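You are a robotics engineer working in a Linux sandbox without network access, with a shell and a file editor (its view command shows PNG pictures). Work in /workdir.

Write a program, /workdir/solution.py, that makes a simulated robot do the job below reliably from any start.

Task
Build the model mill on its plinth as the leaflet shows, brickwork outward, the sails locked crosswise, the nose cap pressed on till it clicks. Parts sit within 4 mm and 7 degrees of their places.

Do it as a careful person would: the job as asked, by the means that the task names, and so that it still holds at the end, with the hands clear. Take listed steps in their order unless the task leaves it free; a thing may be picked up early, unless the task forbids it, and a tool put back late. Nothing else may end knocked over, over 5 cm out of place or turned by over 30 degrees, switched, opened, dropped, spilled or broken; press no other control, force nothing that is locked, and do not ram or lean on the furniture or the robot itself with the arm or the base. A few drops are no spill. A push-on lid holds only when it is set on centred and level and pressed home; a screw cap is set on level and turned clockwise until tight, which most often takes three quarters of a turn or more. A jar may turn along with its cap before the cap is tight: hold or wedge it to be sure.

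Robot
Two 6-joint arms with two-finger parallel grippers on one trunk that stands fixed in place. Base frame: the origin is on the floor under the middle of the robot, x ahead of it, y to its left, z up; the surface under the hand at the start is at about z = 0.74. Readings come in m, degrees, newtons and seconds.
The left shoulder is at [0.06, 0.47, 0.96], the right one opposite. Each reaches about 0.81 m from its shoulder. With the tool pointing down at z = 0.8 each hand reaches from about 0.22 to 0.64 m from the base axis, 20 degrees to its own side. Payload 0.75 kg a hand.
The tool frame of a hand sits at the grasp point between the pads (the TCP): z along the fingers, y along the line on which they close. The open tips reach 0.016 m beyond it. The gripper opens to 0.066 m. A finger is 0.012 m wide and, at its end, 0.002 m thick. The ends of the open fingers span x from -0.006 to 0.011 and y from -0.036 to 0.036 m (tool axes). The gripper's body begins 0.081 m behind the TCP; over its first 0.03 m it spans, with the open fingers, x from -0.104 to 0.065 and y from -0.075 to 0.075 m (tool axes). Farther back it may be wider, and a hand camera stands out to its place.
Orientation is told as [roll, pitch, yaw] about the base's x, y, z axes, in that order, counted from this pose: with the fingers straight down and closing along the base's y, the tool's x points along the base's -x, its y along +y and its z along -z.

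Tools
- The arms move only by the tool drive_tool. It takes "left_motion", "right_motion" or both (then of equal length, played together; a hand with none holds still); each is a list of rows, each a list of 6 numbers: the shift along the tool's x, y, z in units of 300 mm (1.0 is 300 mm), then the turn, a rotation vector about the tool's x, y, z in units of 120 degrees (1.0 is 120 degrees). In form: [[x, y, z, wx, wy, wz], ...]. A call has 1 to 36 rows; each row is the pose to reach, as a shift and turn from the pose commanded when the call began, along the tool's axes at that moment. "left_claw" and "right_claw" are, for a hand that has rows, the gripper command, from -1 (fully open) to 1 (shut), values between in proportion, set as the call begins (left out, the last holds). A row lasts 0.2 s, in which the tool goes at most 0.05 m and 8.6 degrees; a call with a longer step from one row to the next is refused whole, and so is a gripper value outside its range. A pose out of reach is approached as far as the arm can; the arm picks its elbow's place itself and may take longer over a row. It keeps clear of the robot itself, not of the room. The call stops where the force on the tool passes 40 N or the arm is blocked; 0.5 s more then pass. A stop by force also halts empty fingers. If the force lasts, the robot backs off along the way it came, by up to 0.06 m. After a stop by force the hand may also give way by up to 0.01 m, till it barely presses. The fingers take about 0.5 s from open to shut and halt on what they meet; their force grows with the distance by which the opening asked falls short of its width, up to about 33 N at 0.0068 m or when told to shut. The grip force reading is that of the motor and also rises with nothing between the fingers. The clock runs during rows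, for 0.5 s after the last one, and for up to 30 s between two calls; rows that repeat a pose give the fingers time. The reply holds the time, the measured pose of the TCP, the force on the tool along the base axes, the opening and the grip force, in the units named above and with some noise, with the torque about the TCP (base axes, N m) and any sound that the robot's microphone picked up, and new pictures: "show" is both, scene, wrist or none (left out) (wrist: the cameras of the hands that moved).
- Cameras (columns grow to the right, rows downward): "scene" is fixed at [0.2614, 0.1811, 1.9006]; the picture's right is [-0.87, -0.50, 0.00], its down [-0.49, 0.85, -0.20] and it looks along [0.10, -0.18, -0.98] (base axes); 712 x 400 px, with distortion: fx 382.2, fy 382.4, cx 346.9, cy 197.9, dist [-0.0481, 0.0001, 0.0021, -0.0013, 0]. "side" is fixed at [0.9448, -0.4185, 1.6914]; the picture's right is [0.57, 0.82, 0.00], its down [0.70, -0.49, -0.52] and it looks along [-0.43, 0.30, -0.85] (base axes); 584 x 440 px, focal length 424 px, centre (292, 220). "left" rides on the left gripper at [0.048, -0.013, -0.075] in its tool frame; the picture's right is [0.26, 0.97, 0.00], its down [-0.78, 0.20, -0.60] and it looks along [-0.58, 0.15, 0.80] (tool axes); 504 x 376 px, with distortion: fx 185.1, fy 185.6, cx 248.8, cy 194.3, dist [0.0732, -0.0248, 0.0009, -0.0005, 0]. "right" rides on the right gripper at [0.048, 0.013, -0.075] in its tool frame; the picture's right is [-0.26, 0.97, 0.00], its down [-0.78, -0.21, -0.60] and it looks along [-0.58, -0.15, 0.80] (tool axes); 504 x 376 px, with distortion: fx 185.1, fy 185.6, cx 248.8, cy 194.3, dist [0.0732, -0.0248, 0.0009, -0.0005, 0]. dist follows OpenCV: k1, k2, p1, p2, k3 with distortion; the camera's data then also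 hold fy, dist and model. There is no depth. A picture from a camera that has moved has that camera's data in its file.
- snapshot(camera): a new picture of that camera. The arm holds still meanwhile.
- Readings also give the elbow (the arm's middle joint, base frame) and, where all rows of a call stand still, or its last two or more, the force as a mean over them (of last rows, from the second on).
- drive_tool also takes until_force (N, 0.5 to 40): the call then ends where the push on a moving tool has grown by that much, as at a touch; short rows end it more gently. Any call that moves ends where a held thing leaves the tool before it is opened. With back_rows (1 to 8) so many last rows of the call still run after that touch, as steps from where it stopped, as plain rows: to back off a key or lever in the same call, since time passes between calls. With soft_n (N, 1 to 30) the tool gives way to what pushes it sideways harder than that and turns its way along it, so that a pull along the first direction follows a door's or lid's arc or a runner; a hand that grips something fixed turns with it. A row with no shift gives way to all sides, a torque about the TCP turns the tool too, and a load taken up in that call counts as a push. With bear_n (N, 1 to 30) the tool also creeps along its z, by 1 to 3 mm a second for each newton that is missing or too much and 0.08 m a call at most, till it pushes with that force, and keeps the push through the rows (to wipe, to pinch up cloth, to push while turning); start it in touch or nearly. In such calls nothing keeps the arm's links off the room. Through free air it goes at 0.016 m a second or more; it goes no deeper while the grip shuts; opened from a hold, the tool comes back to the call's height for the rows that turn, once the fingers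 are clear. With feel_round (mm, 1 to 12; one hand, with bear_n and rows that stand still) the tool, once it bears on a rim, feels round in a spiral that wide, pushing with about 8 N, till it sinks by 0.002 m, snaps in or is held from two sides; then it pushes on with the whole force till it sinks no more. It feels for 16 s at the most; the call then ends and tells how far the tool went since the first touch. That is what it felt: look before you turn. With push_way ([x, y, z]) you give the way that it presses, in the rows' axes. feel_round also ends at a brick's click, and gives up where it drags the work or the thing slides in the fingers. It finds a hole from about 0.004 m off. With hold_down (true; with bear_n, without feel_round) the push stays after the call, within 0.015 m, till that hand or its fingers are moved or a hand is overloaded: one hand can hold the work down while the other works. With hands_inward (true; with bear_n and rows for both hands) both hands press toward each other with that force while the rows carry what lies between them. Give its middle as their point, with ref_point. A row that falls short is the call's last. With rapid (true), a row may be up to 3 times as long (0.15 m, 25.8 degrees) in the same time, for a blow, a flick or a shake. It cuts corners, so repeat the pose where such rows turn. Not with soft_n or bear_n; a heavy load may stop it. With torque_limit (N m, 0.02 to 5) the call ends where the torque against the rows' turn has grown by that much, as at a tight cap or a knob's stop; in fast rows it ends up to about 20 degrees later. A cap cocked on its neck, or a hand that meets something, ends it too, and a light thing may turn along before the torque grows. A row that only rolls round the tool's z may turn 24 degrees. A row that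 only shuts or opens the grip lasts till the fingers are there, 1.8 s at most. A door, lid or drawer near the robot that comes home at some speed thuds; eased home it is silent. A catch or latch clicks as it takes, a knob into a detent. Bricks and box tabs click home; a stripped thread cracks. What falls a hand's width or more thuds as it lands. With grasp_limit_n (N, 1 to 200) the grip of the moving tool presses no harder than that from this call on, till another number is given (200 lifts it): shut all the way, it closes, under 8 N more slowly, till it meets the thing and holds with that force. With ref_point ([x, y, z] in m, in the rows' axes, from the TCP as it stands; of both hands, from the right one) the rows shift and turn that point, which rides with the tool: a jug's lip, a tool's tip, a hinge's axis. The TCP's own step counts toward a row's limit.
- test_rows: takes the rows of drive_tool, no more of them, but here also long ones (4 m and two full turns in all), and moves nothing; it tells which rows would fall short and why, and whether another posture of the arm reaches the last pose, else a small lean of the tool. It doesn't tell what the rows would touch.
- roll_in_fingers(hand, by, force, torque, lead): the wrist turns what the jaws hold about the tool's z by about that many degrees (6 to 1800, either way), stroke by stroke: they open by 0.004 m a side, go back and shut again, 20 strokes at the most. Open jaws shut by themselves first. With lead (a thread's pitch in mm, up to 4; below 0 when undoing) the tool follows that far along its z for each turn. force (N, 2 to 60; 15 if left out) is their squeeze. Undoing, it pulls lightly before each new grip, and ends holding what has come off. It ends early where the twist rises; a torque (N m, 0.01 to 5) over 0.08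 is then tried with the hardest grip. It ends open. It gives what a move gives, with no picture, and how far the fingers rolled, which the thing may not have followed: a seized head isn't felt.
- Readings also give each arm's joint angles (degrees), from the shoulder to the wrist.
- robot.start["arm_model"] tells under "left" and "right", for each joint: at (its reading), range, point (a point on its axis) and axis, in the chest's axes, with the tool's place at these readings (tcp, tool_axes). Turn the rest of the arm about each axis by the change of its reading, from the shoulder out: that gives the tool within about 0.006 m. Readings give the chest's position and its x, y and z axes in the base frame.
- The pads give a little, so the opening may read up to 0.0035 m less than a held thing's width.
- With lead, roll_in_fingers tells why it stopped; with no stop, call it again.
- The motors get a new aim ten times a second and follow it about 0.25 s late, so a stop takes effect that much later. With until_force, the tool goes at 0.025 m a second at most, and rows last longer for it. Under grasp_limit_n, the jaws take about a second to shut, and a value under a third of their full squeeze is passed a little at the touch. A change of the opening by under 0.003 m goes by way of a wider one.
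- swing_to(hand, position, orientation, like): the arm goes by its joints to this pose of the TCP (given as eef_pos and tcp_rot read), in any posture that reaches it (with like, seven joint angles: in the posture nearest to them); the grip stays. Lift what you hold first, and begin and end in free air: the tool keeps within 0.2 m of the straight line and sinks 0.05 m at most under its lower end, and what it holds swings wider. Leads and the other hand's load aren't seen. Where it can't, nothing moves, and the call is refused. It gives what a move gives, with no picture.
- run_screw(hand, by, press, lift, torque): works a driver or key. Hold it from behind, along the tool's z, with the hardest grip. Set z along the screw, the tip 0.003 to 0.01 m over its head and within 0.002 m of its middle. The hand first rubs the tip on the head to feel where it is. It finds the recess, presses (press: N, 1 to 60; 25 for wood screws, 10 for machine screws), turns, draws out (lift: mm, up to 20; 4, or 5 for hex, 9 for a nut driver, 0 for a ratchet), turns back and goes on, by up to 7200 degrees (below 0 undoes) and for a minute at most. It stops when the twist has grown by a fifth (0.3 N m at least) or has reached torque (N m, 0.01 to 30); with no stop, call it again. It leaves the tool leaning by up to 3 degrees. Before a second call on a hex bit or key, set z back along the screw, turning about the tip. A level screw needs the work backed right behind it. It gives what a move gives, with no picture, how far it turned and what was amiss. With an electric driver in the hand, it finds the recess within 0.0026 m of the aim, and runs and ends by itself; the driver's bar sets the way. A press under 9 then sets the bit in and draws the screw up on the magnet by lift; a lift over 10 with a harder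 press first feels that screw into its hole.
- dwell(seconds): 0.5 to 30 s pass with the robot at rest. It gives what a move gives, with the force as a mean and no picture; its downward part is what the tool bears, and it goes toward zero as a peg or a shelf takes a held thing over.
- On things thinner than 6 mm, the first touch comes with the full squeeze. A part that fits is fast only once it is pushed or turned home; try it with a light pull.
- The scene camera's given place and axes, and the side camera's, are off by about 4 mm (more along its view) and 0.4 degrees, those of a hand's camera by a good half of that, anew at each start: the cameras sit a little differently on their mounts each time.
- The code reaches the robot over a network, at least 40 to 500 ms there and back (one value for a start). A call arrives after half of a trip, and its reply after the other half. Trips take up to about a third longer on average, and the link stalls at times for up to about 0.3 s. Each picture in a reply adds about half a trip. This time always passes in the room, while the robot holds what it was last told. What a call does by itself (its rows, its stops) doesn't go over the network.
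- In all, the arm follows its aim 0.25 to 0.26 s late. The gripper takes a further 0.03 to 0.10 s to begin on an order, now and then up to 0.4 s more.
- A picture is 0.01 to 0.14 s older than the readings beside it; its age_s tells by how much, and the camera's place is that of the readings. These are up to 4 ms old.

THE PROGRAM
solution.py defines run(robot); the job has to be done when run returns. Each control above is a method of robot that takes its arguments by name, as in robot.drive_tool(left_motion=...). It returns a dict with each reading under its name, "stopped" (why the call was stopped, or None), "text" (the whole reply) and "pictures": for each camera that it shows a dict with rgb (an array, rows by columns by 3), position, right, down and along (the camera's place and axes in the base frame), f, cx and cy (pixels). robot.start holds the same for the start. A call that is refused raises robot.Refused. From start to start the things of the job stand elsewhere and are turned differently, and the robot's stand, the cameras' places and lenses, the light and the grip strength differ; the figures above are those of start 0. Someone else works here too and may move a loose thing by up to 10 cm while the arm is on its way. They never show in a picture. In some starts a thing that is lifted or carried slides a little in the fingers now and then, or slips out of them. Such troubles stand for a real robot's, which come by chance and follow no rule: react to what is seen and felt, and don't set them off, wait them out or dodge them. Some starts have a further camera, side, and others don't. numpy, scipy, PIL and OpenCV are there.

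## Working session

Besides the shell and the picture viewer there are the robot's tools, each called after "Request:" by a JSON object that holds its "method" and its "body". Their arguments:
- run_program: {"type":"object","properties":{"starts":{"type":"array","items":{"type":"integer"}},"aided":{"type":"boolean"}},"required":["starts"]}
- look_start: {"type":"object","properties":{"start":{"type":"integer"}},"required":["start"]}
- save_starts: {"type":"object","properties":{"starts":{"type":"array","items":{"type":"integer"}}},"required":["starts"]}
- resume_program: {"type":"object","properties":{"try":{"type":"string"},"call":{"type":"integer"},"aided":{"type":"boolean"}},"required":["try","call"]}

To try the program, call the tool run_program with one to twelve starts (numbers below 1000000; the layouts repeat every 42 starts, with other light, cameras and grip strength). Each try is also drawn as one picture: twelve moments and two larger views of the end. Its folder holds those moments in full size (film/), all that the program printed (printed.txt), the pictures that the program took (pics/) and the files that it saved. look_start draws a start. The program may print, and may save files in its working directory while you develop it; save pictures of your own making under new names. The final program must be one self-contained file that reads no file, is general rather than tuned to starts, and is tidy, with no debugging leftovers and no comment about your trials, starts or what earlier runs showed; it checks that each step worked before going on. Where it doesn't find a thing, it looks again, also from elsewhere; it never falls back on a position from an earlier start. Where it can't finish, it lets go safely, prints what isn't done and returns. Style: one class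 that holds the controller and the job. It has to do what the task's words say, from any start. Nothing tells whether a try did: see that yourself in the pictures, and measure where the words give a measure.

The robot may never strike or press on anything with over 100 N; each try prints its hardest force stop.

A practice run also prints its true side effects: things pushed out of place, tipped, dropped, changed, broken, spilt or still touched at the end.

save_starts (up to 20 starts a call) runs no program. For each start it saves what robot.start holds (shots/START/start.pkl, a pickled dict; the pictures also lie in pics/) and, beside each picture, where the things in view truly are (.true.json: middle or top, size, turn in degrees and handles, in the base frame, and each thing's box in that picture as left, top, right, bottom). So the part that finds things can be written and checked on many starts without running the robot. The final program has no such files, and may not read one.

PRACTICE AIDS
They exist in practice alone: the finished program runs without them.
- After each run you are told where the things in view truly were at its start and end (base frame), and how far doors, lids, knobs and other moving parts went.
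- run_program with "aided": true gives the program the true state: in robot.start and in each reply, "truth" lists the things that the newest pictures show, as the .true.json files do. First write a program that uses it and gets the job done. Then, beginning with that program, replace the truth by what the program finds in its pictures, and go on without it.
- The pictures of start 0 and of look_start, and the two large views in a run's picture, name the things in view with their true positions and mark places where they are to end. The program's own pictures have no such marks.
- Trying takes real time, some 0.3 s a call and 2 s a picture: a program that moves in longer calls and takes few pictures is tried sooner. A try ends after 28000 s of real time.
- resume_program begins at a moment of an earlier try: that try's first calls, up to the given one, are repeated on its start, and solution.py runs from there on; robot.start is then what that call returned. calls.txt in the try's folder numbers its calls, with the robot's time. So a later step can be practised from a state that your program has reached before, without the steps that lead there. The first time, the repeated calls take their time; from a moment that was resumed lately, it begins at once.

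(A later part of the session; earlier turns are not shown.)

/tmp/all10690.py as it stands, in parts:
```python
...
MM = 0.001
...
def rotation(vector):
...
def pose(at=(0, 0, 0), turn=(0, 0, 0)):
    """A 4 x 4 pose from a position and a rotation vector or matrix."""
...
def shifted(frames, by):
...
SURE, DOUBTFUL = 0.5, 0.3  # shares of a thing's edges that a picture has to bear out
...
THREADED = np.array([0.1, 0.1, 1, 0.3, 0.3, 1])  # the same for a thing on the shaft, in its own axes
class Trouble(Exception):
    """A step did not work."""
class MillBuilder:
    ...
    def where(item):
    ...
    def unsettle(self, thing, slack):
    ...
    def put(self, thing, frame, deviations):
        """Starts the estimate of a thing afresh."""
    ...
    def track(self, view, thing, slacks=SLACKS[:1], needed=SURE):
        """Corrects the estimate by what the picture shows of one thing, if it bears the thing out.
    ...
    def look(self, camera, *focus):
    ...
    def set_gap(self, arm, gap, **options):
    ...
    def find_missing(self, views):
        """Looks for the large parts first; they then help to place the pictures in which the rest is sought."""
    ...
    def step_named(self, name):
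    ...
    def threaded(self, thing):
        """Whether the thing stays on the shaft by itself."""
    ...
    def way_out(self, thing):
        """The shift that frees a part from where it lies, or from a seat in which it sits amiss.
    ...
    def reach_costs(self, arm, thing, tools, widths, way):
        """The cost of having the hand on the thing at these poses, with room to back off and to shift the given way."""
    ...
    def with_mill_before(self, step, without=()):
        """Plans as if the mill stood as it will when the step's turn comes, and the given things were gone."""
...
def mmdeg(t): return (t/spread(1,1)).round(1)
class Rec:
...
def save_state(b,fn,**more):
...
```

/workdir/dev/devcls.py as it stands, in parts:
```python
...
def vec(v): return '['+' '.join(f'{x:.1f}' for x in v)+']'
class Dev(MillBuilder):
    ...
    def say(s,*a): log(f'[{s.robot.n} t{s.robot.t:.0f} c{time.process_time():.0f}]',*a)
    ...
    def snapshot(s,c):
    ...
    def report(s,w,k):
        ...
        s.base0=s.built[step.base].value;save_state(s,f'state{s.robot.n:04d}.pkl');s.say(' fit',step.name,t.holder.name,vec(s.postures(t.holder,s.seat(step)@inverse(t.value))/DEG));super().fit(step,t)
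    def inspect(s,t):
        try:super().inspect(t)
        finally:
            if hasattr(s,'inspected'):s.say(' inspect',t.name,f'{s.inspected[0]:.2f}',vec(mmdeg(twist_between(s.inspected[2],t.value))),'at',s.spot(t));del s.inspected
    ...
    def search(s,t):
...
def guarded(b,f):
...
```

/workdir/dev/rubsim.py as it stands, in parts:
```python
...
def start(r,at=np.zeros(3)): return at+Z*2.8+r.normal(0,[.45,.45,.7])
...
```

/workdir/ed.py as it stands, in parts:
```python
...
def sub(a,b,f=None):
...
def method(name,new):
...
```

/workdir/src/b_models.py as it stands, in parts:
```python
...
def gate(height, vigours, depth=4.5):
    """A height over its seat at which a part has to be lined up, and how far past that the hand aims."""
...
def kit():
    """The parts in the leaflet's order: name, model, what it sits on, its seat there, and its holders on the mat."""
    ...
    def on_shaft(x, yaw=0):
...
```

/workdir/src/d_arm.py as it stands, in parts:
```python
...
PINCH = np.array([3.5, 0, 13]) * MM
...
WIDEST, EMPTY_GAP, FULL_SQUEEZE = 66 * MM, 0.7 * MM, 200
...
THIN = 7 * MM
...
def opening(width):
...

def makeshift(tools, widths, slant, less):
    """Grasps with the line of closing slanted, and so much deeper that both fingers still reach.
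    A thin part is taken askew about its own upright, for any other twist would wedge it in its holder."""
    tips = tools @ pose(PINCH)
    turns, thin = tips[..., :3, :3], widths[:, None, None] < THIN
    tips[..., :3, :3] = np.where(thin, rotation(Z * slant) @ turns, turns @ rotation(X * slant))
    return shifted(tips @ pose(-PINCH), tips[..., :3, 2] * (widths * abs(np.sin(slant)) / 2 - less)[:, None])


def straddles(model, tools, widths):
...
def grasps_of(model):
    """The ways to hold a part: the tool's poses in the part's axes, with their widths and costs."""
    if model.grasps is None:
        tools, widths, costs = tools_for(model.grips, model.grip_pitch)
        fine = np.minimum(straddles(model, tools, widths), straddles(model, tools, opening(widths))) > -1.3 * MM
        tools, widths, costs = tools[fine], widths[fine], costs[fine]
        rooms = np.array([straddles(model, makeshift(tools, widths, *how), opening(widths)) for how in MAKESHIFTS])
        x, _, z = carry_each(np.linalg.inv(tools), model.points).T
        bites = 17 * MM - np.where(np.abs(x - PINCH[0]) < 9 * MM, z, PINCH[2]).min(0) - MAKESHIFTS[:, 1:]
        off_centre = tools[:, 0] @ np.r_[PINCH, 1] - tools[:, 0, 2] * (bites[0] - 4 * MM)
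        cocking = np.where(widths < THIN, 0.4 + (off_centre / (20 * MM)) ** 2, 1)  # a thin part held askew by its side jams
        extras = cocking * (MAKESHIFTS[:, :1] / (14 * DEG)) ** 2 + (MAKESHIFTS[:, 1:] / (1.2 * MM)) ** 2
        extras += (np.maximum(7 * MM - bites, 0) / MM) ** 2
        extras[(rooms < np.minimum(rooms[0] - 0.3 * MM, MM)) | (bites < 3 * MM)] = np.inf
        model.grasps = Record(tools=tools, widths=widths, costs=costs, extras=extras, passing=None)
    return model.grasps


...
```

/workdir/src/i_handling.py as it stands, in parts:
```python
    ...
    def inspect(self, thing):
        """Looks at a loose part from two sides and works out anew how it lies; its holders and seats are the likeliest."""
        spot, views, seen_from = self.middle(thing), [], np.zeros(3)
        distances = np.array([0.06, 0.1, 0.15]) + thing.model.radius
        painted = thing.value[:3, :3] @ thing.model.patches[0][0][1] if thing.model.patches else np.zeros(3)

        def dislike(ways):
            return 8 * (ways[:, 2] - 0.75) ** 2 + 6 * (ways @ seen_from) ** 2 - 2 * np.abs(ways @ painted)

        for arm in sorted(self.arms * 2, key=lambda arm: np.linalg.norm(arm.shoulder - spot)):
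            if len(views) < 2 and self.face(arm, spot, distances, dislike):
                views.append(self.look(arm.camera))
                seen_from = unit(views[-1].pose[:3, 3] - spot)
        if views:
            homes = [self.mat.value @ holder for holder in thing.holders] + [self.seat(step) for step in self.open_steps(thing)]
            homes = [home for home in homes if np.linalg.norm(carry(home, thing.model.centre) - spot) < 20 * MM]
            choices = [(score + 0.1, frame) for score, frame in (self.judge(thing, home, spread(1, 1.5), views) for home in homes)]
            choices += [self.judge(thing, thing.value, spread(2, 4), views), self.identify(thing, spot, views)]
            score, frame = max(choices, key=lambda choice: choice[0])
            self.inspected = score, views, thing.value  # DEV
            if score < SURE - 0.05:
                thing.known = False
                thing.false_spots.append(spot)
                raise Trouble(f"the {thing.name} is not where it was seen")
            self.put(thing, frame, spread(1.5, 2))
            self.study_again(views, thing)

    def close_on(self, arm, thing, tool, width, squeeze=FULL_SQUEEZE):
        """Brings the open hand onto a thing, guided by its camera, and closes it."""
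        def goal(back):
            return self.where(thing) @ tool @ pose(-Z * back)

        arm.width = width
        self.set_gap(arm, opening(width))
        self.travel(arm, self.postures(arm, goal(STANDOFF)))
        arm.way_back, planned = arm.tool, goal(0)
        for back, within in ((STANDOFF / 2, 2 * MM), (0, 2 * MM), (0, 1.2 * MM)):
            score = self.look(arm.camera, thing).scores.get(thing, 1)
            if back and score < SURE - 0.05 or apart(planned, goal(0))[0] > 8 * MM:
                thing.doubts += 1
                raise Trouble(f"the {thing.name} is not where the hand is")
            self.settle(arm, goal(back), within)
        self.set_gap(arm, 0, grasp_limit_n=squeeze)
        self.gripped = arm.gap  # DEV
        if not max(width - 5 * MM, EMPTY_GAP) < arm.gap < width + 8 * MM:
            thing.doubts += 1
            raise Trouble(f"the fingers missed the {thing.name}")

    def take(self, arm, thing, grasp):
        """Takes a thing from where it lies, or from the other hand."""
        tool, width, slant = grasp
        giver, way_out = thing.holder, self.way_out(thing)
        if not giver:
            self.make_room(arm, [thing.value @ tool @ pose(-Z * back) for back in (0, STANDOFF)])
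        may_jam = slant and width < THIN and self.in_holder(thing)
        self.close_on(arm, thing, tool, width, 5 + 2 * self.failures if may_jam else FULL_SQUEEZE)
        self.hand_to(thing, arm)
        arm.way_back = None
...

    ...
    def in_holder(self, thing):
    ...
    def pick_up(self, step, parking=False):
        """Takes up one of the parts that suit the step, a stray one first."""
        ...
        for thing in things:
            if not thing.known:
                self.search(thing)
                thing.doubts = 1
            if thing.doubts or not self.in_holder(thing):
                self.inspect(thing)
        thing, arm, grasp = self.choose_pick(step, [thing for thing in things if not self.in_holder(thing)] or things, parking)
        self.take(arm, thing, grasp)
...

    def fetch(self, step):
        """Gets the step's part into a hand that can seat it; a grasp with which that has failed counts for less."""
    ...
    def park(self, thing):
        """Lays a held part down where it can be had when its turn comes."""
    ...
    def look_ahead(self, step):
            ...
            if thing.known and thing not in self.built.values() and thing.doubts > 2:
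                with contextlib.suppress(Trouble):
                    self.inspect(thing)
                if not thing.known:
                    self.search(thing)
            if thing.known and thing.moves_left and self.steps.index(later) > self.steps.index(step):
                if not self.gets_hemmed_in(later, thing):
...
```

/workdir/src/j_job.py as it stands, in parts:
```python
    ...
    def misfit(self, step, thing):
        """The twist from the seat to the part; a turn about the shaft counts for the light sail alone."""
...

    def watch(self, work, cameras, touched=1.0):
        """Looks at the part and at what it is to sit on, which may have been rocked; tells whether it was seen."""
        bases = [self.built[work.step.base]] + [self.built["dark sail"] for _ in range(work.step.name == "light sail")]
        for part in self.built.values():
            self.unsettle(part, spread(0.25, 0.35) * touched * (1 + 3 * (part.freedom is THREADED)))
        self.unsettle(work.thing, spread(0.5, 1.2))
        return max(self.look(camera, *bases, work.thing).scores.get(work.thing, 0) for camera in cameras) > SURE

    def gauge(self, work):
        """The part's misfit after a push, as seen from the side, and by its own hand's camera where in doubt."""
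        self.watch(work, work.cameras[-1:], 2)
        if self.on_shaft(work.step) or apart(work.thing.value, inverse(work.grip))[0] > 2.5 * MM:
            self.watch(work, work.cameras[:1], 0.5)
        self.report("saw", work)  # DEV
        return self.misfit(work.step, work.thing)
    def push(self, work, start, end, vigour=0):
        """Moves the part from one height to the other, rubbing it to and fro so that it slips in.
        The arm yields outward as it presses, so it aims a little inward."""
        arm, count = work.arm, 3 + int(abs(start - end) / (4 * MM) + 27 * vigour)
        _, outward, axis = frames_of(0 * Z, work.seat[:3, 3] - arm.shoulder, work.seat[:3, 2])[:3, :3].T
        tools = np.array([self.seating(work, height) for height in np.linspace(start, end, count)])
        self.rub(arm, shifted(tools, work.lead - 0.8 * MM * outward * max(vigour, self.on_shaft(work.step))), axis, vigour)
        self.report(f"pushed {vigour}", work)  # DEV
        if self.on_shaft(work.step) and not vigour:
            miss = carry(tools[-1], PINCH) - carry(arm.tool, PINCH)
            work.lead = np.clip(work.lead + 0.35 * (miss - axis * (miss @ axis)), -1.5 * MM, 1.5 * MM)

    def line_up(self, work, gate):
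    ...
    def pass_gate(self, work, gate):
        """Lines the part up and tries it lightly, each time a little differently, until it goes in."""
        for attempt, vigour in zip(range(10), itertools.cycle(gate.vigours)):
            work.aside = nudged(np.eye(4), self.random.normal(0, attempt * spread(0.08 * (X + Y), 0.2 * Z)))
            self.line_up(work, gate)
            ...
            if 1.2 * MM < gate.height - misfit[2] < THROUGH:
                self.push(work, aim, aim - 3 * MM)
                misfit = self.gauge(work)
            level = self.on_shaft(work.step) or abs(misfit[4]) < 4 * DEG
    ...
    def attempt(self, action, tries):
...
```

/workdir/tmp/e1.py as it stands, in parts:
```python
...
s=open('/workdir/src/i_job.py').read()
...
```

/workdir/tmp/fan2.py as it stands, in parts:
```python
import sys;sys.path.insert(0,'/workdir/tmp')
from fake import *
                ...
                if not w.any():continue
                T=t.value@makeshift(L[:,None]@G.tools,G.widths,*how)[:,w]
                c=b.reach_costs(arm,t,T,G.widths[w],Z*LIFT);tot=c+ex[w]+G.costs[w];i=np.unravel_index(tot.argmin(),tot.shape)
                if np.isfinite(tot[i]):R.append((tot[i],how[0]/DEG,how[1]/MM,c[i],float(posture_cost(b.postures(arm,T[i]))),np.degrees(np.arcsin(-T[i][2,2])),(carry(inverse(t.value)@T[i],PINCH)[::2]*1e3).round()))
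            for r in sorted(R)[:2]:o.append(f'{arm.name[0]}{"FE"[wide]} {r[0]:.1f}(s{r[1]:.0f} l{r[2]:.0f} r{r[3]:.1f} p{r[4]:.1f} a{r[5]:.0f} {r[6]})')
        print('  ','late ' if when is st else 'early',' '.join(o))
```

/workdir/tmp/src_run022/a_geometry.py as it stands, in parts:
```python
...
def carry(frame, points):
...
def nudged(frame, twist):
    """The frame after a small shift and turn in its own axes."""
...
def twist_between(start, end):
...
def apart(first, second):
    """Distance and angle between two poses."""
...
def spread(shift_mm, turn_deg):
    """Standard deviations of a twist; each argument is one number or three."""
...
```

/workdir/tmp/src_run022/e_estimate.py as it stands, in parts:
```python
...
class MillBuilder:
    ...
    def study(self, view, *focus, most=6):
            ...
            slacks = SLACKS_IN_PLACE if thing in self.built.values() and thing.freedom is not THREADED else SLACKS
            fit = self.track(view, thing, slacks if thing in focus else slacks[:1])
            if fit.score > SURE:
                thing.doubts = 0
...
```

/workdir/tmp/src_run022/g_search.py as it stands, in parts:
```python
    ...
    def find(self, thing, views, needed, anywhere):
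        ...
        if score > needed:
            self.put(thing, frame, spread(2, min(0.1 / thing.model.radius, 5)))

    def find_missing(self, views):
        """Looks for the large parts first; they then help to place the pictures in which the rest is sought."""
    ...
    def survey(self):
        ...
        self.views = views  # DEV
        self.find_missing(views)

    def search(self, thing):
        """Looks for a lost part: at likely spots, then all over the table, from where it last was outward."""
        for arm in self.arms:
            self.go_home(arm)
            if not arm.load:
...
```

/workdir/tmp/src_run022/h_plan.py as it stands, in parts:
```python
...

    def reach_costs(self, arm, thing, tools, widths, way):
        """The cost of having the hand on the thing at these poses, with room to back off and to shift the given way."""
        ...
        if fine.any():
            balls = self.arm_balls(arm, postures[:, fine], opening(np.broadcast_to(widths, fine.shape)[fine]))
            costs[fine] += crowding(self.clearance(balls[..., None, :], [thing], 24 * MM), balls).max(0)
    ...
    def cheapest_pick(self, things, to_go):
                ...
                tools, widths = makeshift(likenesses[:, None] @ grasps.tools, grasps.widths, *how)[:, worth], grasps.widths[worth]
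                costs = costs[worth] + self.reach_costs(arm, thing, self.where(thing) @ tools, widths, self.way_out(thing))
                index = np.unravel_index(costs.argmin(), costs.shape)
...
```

```bash
cd /workdir; cat > tmp/edit7.py <<'EOF'
import sys; sys.path.insert(0,'/workdir')
from ed import *
method('makeshift','''def makeshift(tools, widths, slant, less):
    """Grasps with the line of closing slanted, and so much deeper that both fingers still reach.
    A thin part is taken askew about its own upright, for any other twist would wedge it in its holder."""
    thin = (widths < THIN)[:, None, None]
    pivots = np.where(thin, pose(PINCH - 3 * MM * Z), pose(PINCH))
    tips = tools @ pivots
    tips[..., :3, :3] = np.where(thin, rotation(Z * slant) @ tips[..., :3, :3], tips[..., :3, :3] @ rotation(X * slant))
    return shifted(tips @ np.linalg.inv(pivots), tips[..., :3, 2] * (widths * abs(np.sin(slant)) / 2 - less)[:, None])
''')
method('opening','''def opening(width, slant=0):
    return np.minimum(width + (13 + 16 * abs(slant) * (width < THIN)) * MM, WIDEST)
''')
sub('''makeshift(tools, widths, *how), opening(widths))''','''makeshift(tools, widths, *how), opening(widths, how[0]))''')
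sub('''def reach_costs(self, arm, thing, tools, widths, way):''','''def reach_costs(self, arm, thing, tools, widths, way, slant=0):''')
sub('''opening(np.broadcast_to(widths, fine.shape)[fine]))''','''opening(np.broadcast_to(widths, fine.shape)[fine], slant))''')
sub('''self.where(thing) @ tools, widths, self.way_out(thing))''','''self.where(thing) @ tools, widths, self.way_out(thing), how[0])''')
sub('''def close_on(self, arm, thing, tool, width, squeeze=FULL_SQUEEZE):''','''def close_on(self, arm, thing, tool, width, slant=0, squeeze=FULL_SQUEEZE):''')
sub('''        self.set_gap(arm, opening(width))
        self.travel''','''        self.set_gap(arm, opening(width, slant))
        self.travel''')
sub('''self.close_on(arm, thing, tool, width, 5 + 2''','''self.close_on(arm, thing, *grasp, 5 + 2''')
EOF
python3 tmp/edit7.py; sed -i 's/G.widths\[w\],Z\*LIFT)/G.widths[w],Z*LIFT,how[0])/; s/sorted(R)\[:2\]/sorted(R,key=lambda r:r[0])[:3]/' tmp/fan2.py; python3 tmp/fan2.py sv110 sv104 sv113 sv0 sv117 sv56 sv12 sv45
```

```text
sv110 [ 0.5255 -0.0148]
   early rF 8.0(s-45 l0 r1.6 p1.4 a38 [ 0. 30.]) rF 10.7(s-45 l2 r1.6 p1.0 a38 [-1. 31.]) rF 10.7(s-36 l2 r3.0 p2.7 a38 [-5. 31.])
   late  
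sv104 [0.5124 0.0016]
   early rF 5.2(s-36 l0 r1.0 p0.7 a38 [ 0. 30.]) rF 7.7(s-27 l0 r4.8 p2.0 a31 [ 0. 31.]) rF 7.8(s-45 l0 r2.1 p1.9 a46 [ 0. 30.])
   late  rF 9.6(s-27 l0 r4.4 p1.9 a31 [-10.  20.]) rF 11.5(s-27 l2 r4.9 p1.4 a23 [-5. 30.]) rF 21.8(s-27 l4 r4.4 p0.9 a31 [-7. 32.])
sv113 [ 0.5201 -0.0141]
   early rF 5.0(s-36 l0 r1.1 p0.7 a38 [ 4. 29.]) rF 5.3(s-27 l0 r2.4 p2.1 a38 [-4. 29.]) rF 6.6(s-45 l0 r0.9 p0.7 a45 [ 0. 30.])
   late  rF 8.9(s-27 l0 r3.7 p1.3 a30 [-10.  20.]) rF 10.8(s-27 l2 r5.0 p1.6 a38 [-5. 31.]) rF 20.8(s-27 l4 r3.8 p1.1 a38 [-7. 32.])
sv0 [ 0.528  -0.0034]
   early rF 6.6(s-36 l0 r2.4 p2.1 a38 [ 0. 30.]) rF 8.6(s-45 l0 r2.3 p1.1 a38 [ 0. 30.]) rF 8.8(s-36 l2 r1.9 p1.6 a38 [-1. 32.])
   late  rF 23.2(s-27 l4 r5.8 p2.7 a30 [-7. 32.])
sv117 [0.5233 0.0985]
   early lF 10.8(s36 l2 r3.2 p0.5 a38 [ 5. 31.]) lF 12.9(s45 l2 r3.4 p0.7 a45 [ 5. 30.]) lF 21.3(s36 l4 r2.3 p0.3 a38 [ 7. 32.])
   late  
sv56 [0.5168 0.0899]
   early lF 6.2(s36 l0 r1.7 p0.4 a45 [ 4. 29.]) lF 6.9(s27 l0 r4.5 p1.8 a38 [-4. 29.]) lF 8.3(s36 l2 r1.8 p0.4 a45 [ 1. 32.])
   late  
sv12 [0.5221 0.0089]
   early rF 7.5(s-36 l0 r3.3 p3.0 a37 [ 0. 30.]) rF 9.1(s-45 l0 r2.7 p1.6 a37 [ 0. 30.]) rF 9.6(s-36 l2 r2.6 p2.3 a37 [-1. 32.])
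   late  
sv45 [0.474  0.0502]
   early lF 3.4(s27 l0 r1.1 p0.9 a45 [-0. 30.]) lF 4.0(s18 l0 r2.5 p2.1 a37 [ 4. 30.]) lF 5.6(s36 l0 r1.8 p0.0 a45 [-0. 30.]) rF 3.2(s-27 l0 r0.7 p0.4 a38 [ 0. 30.]) rF 4.5(s-36 l0 r0.8 p0.6 a45 [ 0. 30.]) rF 4.8(s-18 l0 r3.3 p2.2 a30 [ 0. 31.])
   late  rF 4.0(s-18 l0 r2.3 p1.8 a30 [-4. 30.]) rF 6.4(s-18 l2 r1.9 p1.5 a30 [-5. 31.]) rF 7.7(s-27 l0 r2.3 p0.3 a23 [-10.  20.])
```

```bash
cd /workdir; cat > tmp/edit8.py <<'EOF'
import sys; sys.path.insert(0,'/workdir')
from ed import *
sub('''            fit = self.track(view, thing, slacks if thing in focus else slacks[:1])
''','''            slacks = slacks if thing.holder in (None, view.camera.holder) else slacks[:2]
            fit = self.track(view, thing, slacks if thing in focus else slacks[:1])
''')
method('watch','''    def watch(self, work, cameras, touched=1.0):
        """Looks at the part and at what it is to sit on, which may have been rocked; tells whether it was seen.
        If the part seems to have slid in the fingers, their own camera has the last word."""
        thing, before = work.thing, work.thing.value
        bases = [self.built[work.step.base]] + [self.built["dark sail"] for _ in range(work.step.name == "light sail")]
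        for part in self.built.values():
            self.unsettle(part, spread(0.25, 0.35) * touched * (1 + 3 * (part.freedom is THREADED)))
        self.unsettle(thing, spread(0.5, 1.2))
        views = [self.look(camera, *bases, thing) for camera in cameras]
        if thing.holder and cameras[-1] is not work.arm.camera and apart(thing.value, before)[0] > 2.5 * MM:
            self.unsettle(thing, spread(0.5, 1.2))
            views.append(self.look(work.arm.camera, *bases, thing))
        return max(view.scores.get(thing, 0) for view in views) > SURE
''')
method('gauge','''    def gauge(self, work):
        """The part's misfit after a push, as seen from the side; on the shaft it takes both cameras."""
        self.watch(work, work.cameras[::-1][:1 + self.on_shaft(work.step)], 2)
        self.report("saw", work)  # DEV
        return self.misfit(work.step, work.thing)
''')
sub('''work.lead - 0.8 * MM * outward * max(vigour, self.on_shaft(work.step))), axis, vigour)
        self.report(f"pushed {vigour}", work)  # DEV
        if self.on_shaft(work.step) and not vigour:
            miss = carry(tools[-1], PINCH) - carry(arm.tool, PINCH)
            work.lead = np.clip(work.lead + 0.35 * (miss - axis * (miss @ axis)), -1.5 * MM, 1.5 * MM)
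''','''work.lead - 0.8 * MM * outward * max(vigour, threading)), axis, vigour)
        self.report(f"pushed {vigour}", work)  # DEV
        miss, gain = carry(tools[-1], PINCH) - carry(arm.tool, PINCH), 0.35 * (not vigour) if threading else 0.25 * vigour
        work.lead = np.clip(work.lead + gain * (miss - axis * (miss @ axis)), -1.5 * MM, 1.5 * MM)
''')
sub('''        arm, count = work.arm, 3 + int(abs(start - end) / (4 * MM) + 27 * vigour)
''','''        arm, threading, count = work.arm, self.on_shaft(work.step), 3 + int(abs(start - end) / (4 * MM) + 27 * vigour)
''')
sub('''so it aims a little inward."""''','''so it aims a little inward, and learns from its misses."""''')
sub('''zip(range(10), itertools.cycle(gate.vigours)):
            work.aside = nudged(np.eye(4), self.random.normal(0, attempt * spread(0.08 * (X + Y), 0.2 * Z)))''','''zip(range(8), itertools.cycle(gate.vigours)):
            work.aside = nudged(np.eye(4), self.random.normal(0, attempt * spread(0.06 * (X + Y), 0.07 * Z)))''')
sub('''                self.push(work, aim, aim - 3 * MM)
''','''                self.push(work, aim, aim - 3 * MM, 0.4 * vigour)
''')
# doubtful finds are checked at once
sub('''            self.put(thing, frame, spread(2, min(0.1 / thing.model.radius, 5)))
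''','''            self.put(thing, frame, spread(2, min(0.1 / thing.model.radius, 5)))
            thing.doubts = int(score < SURE + 0.15)
''')
sub('''        self.find_missing(views)
''','''        self.find_missing(views)
        for thing in self.parts:
            if not thing.known or thing.doubts and thing.model.radius < 30 * MM:
                with contextlib.suppress(Trouble):
                    self.locate(thing)
''')
sub('''            if score < SURE - 0.05:
                thing.known = False
''','''            rejections = sum(np.linalg.norm(spot - old) < 15 * MM for old in thing.false_spots)
            if score < SURE + 0.05 - 0.06 * min(rejections + 2 * self.threaded(thing), 2):
                thing.known = False
''')
sub('''    def close_on(self''','''    def locate(self, thing):
        """Makes sure where a loose part is and how it lies; if it is not where it was seen, it is searched for."""
        for _ in range(3):
            if not thing.known:
                self.search(thing)
            with contextlib.suppress(Trouble):
                return self.inspect(thing)
        raise Trouble(f"the {thing.name} was not found")

    def close_on(self''')
sub('''            if not thing.known:
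                self.search(thing)
                thing.doubts = 1
            if thing.doubts or not self.in_holder(thing):
                self.inspect(thing)
''','''            if thing.doubts or not (thing.known and self.in_holder(thing)):
                self.locate(thing)
''')
sub('''                with contextlib.suppress(Trouble):
                    self.inspect(thing)
                if not thing.known:
                    self.search(thing)
''','''                self.locate(thing)
''')
EOF
python3 tmp/edit8.py; grep -n "radius" src/a_geometry.py | head -4; python3 - <<'EOF'
import sys;sys.path.insert(0,'/workdir/dev')
from off import *
print({n:round(m.radius*1e3) for n,m,*_ in kit()})
EOF
cat > dev/exp_fan.py <<'EOF'
class Fan(Dev):
    def close_on(s,arm,t,tool,w,sl=0,sq=200):
        if sq<100:sq=s.sq
        super().close_on(arm,t,tool,w,sl,sq);s.say('  closed',f'{arm.gap*1e3:.1f}','sq',sq,vec(mmdeg(twist_between(t.value@tool@pose(PINCH),arm.tool@pose(PINCH)))));s.snapshot(arm.camera)
    def rub(s,arm,*a,**k):
        super().rub(arm,*a,**k);s.snapshot(arm.camera);s.say('  gap',f'{arm.gap*1e3:.1f}')
    def job(s):
        s.sq=(5,14)[int(s.robot.start['left_eef_pos'][0]*1e4)%2]
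        s.attempt(s.survey,3);save_state(s,'state0000.pkl')
        st=s.step_named('fantail');t=s.parts[s.steps.index(st)]
        s.attempt(lambda:s.park(s.arms[0].load or s.arms[1].load or s.pick_up(st,parking=True)),3)
        with s.with_mill_before(st):s.attempt(lambda:s.fetch(st),2)
def run(robot):
    b=Fan(Rec(robot));guarded(b,b.job)
EOF
python3 mk.py devcls exp_fan; sed -i 's/    def inspect(s,t):/    def inspect(s,t):/' dev/devcls.py; bash tmp/fk.sh sv110 sv117 sv104 sv0
```

```text
138:    radius = across / 2 / np.cos(np.pi / sides)
139:    return np.c_[radius * np.cos(angles), radius * np.sin(angles), np.full(sides, z)]
220:    radius = np.linalg.norm(solid_corners - centre, axis=1).max()
222:    return Record(planes=planes, corners=solid_corners, centre=centre, radius=radius, low=low, high=high,
{'back window wall': 47, 'right window wall': 47, 'door wall': 47, 'left window wall': 47, 'doorstep': 25, 'deck': 94, 'back railing': 56, 'left railing': 56, 'right railing': 56, 'front railing': 56, 'wide storey': 42, 'medium storey': 39, 'narrow storey': 37, 'head': 77, 'fantail': 26, 'roof': 36, 'ring': 10, 'dark sail': 91, 'light sail': 91, 'nose cap': 13}
2492 lines
sv110 [ 0.5255 -0.0148] fant:r25sk-45w4 PARK LAY roof:l14sk9w54 PARK LAY leftwall:l12w6 PASS backwall:l8w6 PASS doorwall:l3sk-18w6 righwall:l3sk27w6 LAY fronrail:r13w4 PASS leftrail:r7w4 PASS BRACEl 1.5 1.5 20.8 40s
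sv117 [0.5233 0.0985] fant:l27sk36w4 PARK LAY roof:l10sk-9w54 PARK LAY backrail:r7w4 PASS fronrail:r7w4 PASS head:r9sk9w40 PASS PASS PASS BRACEl 1.5 1.5 20.7 42s
sv104 [0.5124 0.0016] fant:r21sk-36w4 PARK LAY roof:l29sk-18w54 PARK LAY leftwall:l9w6 PASS righwall:l7w6 doorwall:l4sk18w6 deck:l9w24 PASS PASS fronrail:r13w4 PASS backrail:r7w4 PASS BRACEr 1.9 1.9 20.8 46s
sv0 [ 0.528  -0.0034] fant:r23sk-36w4 PARK LAY roof:l14sk9w54 PARK LAY leftwall:l10w6 PASS nosecap:r68sk18w18 PARK LAY backwall:l7w6 doorwall:l4sk-18w6 door:l11w28 LAY fronrail:r13w4 PASS leftrail:r7w4 PASS darksail:r7sk-27w16 BRACEr 1.9 1.9 20.8 54s
```

```bash
cd /workdir && ls && wc -l src/*.py && ls runs | tail -20
```

```text
dev
ed.py
mk.py
pics
runs
shots
solution.py
src
start0
tmp
   300 src/a_geometry.py
   192 src/b_models.py
   217 src/c_pictures.py
   219 src/d_arm.py
   281 src/e_estimate.py
   224 src/f_motion.py
   240 src/g_search.py
   168 src/h_plan.py
   227 src/i_handling.py
   279 src/j_job.py
     4 src/z_end.py
  2351 total
021_start53
021_start55
021_start56
021_start61
021_start63
021_start66
021_start74
021_start77
022_start100
022_start101
022_start104
022_start107
022_start110
022_start113
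022_start117
022_start88
022_start89
022_start92
022_start93
022_start99
```

```bash
cd /workdir && cat src/i_handling.py
```

```text
    # ------------------------------------------------------------ handling

    def relabel(self, thing, likeness):
        """Takes a like-looking turn of the thing for its pose."""
        self.redefine(thing, thing.value @ likeness, adjoint(inverse(likeness)) @ self.rates(thing))

    def relabel_for(self, step, thing):
        """Takes the like-looking turn that is nearest to the step's seat."""
        seat, frame = self.seat(step), self.where(thing)
        self.relabel(thing, min(thing.model.likenesses, key=lambda likeness: apart(seat, frame @ likeness)[1]))

    def make_room(self, arm, tools):
        """Sends the other arm home if it is near where this one is to work; gives the balls of that space."""
        other = self.other(arm)
        space = self.arm_balls(arm, self.postures(arm, np.array(tools)), WIDEST, self.load_balls(arm)).reshape(-1, 4)
        if not least_gap(self.arm_balls(other, other.joints, other.gap), space) > 20 * MM:
            self.go_home(other)
        return space

    def inspect(self, thing):
        """Looks at a loose part from two sides and works out anew how it lies; its holders and seats are the likeliest."""
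        spot, views, seen_from = self.middle(thing), [], np.zeros(3)
        distances = np.array([0.06, 0.1, 0.15]) + thing.model.radius
        painted = thing.value[:3, :3] @ thing.model.patches[0][0][1] if thing.model.patches else np.zeros(3)

        def dislike(ways):
            return 8 * (ways[:, 2] - 0.75) ** 2 + 6 * (ways @ seen_from) ** 2 - 2 * np.abs(ways @ painted)

        for arm in sorted(self.arms * 2, key=lambda arm: np.linalg.norm(arm.shoulder - spot)):
            if len(views) < 2 and self.face(arm, spot, distances, dislike):
                views.append(self.look(arm.camera))
                seen_from = unit(views[-1].pose[:3, 3] - spot)
        if views:
            homes = [self.mat.value @ holder for holder in thing.holders] + [self.seat(step) for step in self.open_steps(thing)]
            homes = [home for home in homes if np.linalg.norm(carry(home, thing.model.centre) - spot) < 20 * MM]
            choices = [(score + 0.1, frame) for score, frame in (self.judge(thing, home, spread(1, 1.5), views) for home in homes)]
            choices += [self.judge(thing, thing.value, spread(2, 4), views), self.identify(thing, spot, views)]
            score, frame = max(choices, key=lambda choice: choice[0])
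            self.inspected = score, views, thing.value  # DEV
            rejections = sum(np.linalg.norm(spot - old) < 15 * MM for old in thing.false_spots)
            if score < SURE + 0.05 - 0.06 * min(rejections + 2 * self.threaded(thing), 2):
                thing.known = False
                thing.false_spots.append(spot)
                raise Trouble(f"the {thing.name} is not where it was seen")
            self.put(thing, frame, spread(1.5, 2))
            self.study_again(views, thing)

    def locate(self, thing):
        """Makes sure where a loose part is and how it lies; if it is not where it was seen, it is searched for."""
        for _ in range(3):
            if not thing.known:
                self.search(thing)
            with contextlib.suppress(Trouble):
                return self.inspect(thing)
        raise Trouble(f"the {thing.name} was not found")

    def close_on(self, arm, thing, tool, width, slant=0, squeeze=FULL_SQUEEZE):
        """Brings the open hand onto a thing, guided by its camera, and closes it."""
        def goal(back):
            return self.where(thing) @ tool @ pose(-Z * back)

        arm.width = width
        self.set_gap(arm, opening(width, slant))
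        self.travel(arm, self.postures(arm, goal(STANDOFF)))
        arm.way_back, planned = arm.tool, goal(0)
        for back, within in ((STANDOFF / 2, 2 * MM), (0, 2 * MM), (0, 1.2 * MM)):
            score = self.look(arm.camera, thing).scores.get(thing, 1)
            if back and score < SURE - 0.05 or apart(planned, goal(0))[0] > 8 * MM:
                thing.doubts += 1
                raise Trouble(f"the {thing.name} is not where the hand is")
            self.settle(arm, goal(back), within)
        self.set_gap(arm, 0, grasp_limit_n=squeeze)
        self.gripped = arm.gap  # DEV
        if not max(width - 5 * MM, EMPTY_GAP) < arm.gap < width + 8 * MM:
            thing.doubts += 1
            raise Trouble(f"the fingers missed the {thing.name}")

    def take(self, arm, thing, grasp):
        """Takes a thing from where it lies, or from the other hand."""
        tool, width, slant = grasp
        giver, way_out = thing.holder, self.way_out(thing)
        if not giver:
            self.make_room(arm, [thing.value @ tool @ pose(-Z * back) for back in (0, STANDOFF)])
        may_jam = slant and width < THIN and self.in_holder(thing)
        self.close_on(arm, thing, *grasp, 5 + 2 * self.failures if may_jam else FULL_SQUEEZE)
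        self.hand_to(thing, arm)
        arm.way_back = None
        if giver:
            self.let_go(giver)
        else:
            self.draw_out(arm, way_out, may_jam)
        if may_jam:
            self.set_gap(arm, 0, grasp_limit_n=FULL_SQUEEZE)
        self.take_stock(arm, slant * (tool[2, :3] if width < THIN else X))

    def draw_out(self, arm, way, may_jam):
        """Frees the held thing. If it does not follow a light pull, it is worked loose, or failing that let go."""
        start, thing = arm.tool, arm.load
        for vigour in (0, 0.7, 1, 1)[bool(may_jam):] if self.in_holder(thing) else ():
            lengths = np.linspace((arm.tool - start)[2, 3] + MM, 14 * MM, 3 + int(24 * vigour))
            self.rub(arm, np.array([shifted(start, Z * length) for length in lengths]), Z, vigour, pull=2.5 * Z * vigour)
            self.say("  drawn", vigour, (arm.tool - start)[:3, 3] / MM)  # DEV
            if (arm.tool - start)[2, 3] > 11.5 * MM:
                break
        else:
            if self.in_holder(thing):
                self.let_go(arm)
                raise Trouble(f"the {thing.name} sticks in its holder")
        self.glide(arm, shifted(start, way), 6 * MM)
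        self.unsettle_mat(0.7)

    def take_stock(self, arm, slant):
        """Finds how the thing sits in the fingers, which centre it and may have turned it square."""
        thing, view = arm.load, self.snapshot(arm.camera)
        self.unsettle(thing, spread(1.2, np.array([2, 3, 2]) + np.abs(slant) / DEG / 4) / SLIDING)
        if slant.any():
            pivot = pose(PINCH - Z * arm.width * np.sin(np.linalg.norm(slant)) / 2)
            guesses = [pivot @ pose(turn=slant * share) @ inverse(pivot) @ thing.value for share in (0, 0.5, 1)]
            fits = [self.judge(thing, arm.tool @ guess, spread(2, 4), [view]) for guess in guesses]
            thing.value = guesses[np.argmax([score for score, _ in fits])]
        self.study(view, thing)

    def let_go(self, arm):
        """Eases off, opens the fingers and draws the hand back."""
        self.follow(arm, [arm.joints])
        if arm.load:
            self.hand_to(arm.load, None)
        arm.way_back = arm.tool @ pose(-Z * STANDOFF)
        self.back_off(arm)

    def back_off(self, arm):
        """Goes back the way the hand came, as far as that is within reach."""
        if not arm.load:
            self.set_gap(arm, opening(arm.width))
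        twist, arm.way_back = twist_between(arm.tool, arm.way_back), None
        postures = self.postures(arm, np.array([nudged(arm.tool, twist * share) for share in np.linspace(0, 1, 6)[1:]]))
        self.follow(arm, [*postures[np.isfinite(postures).all(1)]] or [arm.joints])

    def look_on(self, arm, point, dislike, size, space=None):
        """Turns the camera of a free hand on what the other hand holds, or is about to seat."""
        self.set_gap(arm, WIDEST)
        return self.face(arm, point, np.array([0.07, 0.1, 0.15]) + min(size, 50 * MM), dislike, space)

    @staticmethod
    def off_broadside(thing, ways):
        """The cost of looking at a held thing from these directions rather than at its broad side."""
        return 8 * (ways[:, 2] - 0.4) ** 2 - 4 * np.abs(ways @ thing.holder.tool[:3, 1])

    def change_grasp(self, thing, frame, taking):
        """Hands the thing over at the given pose, or else lays it down there."""
        arm = thing.holder
        goal = frame @ inverse(thing.value)
        self.go_home(self.other(arm))
        self.travel(arm, self.postures(arm, goal if taking else shifted(goal, Z * LIFT)))
        self.look(arm.camera, thing)
        if taking:
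            if self.look_on(self.other(arm), self.middle(thing), lambda ways: self.off_broadside(thing, ways), thing.model.radius):
                self.unsettle(thing, SLACKS[1])
                self.look(self.other(arm).camera, thing)
            self.take(self.other(arm), thing, taking)
        else:
            arm.way_back = arm.tool
            self.glide(arm, frame @ inverse(thing.value), 6 * MM)
            self.let_go(arm)
            self.put(thing, come_to_rest(thing.model, frame, lambda points: self.ground(points, thing)), spread(3, 5))

    def in_holder(self, thing):
        return any(np.linalg.norm(carry(self.mat.value @ holder, thing.model.centre) - self.middle(thing)) < 5 * MM for holder in thing.holders)

    def loose_parts(self, step):
        return [thing for thing in self.parts if thing.model is step.model and thing not in self.built.values()]

    def pick_up(self, step, parking=False):
        """Takes up one of the parts that suit the step, a stray one first."""
        things = self.loose_parts(step)
        for thing in things:
            if thing.doubts or not (thing.known and self.in_holder(thing)):
                self.locate(thing)
        thing, arm, grasp = self.choose_pick(step, [thing for thing in things if not self.in_holder(thing)] or things, parking)
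        self.take(arm, thing, grasp)
        return thing

    def fetch(self, step):
        """Gets the step's part into a hand that can seat it; a grasp with which that has failed counts for less."""
        for _ in range(8):
            thing = self.arms[0].load or self.arms[1].load or self.pick_up(step)
            arm = thing.holder
            if self.threaded(thing):
                self.relabel_for(step, thing)
                return thing
            costs = self.seating_costs(arm, step, thing, inverse(thing.value)[None], arm.width) + 4 * arm.wear
            change = self.choose_change(step, thing) if costs.min() > PASSING + 2 else (np.inf,)
            if change[0] + 1 < costs.min():
                self.change_grasp(thing, *change[1:])
            elif np.isfinite(costs.min()):
                self.relabel(thing, inverse(step.model.likenesses[costs.argmin()]))
                return thing
            else:
                break
        raise Trouble(f"the {step.name} cannot be seated as it is held")

    def park(self, thing):
        """Lays a held part down where it can be had when its turn comes."""
        step = self.steps[self.parts.index(thing)]
        with self.with_mill_before(step):
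            _, frame, _ = self.choose_change(step, thing, parking=True)
        if frame is None:
            raise Trouble(f"there is no room for the {thing.name}")
        self.change_grasp(thing, frame, None)

    def look_ahead(self, step):
        """Checks on the loose parts that the pictures cast doubt on, and moves those that the mill would hem in."""
        for arm in self.arms:
            if arm.load and arm.load.model is step.model:
                return
            if arm.load:
                self.park(arm.load)
        for later, thing in zip(self.steps, self.parts):
            if thing.known and thing not in self.built.values() and thing.doubts > 2:
                self.locate(thing)
            if thing.known and thing.moves_left and self.steps.index(later) > self.steps.index(step):
                if not self.gets_hemmed_in(later, thing):
                    thing.moves_left = 0
                elif self.cheapest_pick([thing], self.costs_to_go(later, thing, 3, parking=True))[1]:
                    thing.moves_left -= 1
                    self.park(self.pick_up(later, parking=True))
```

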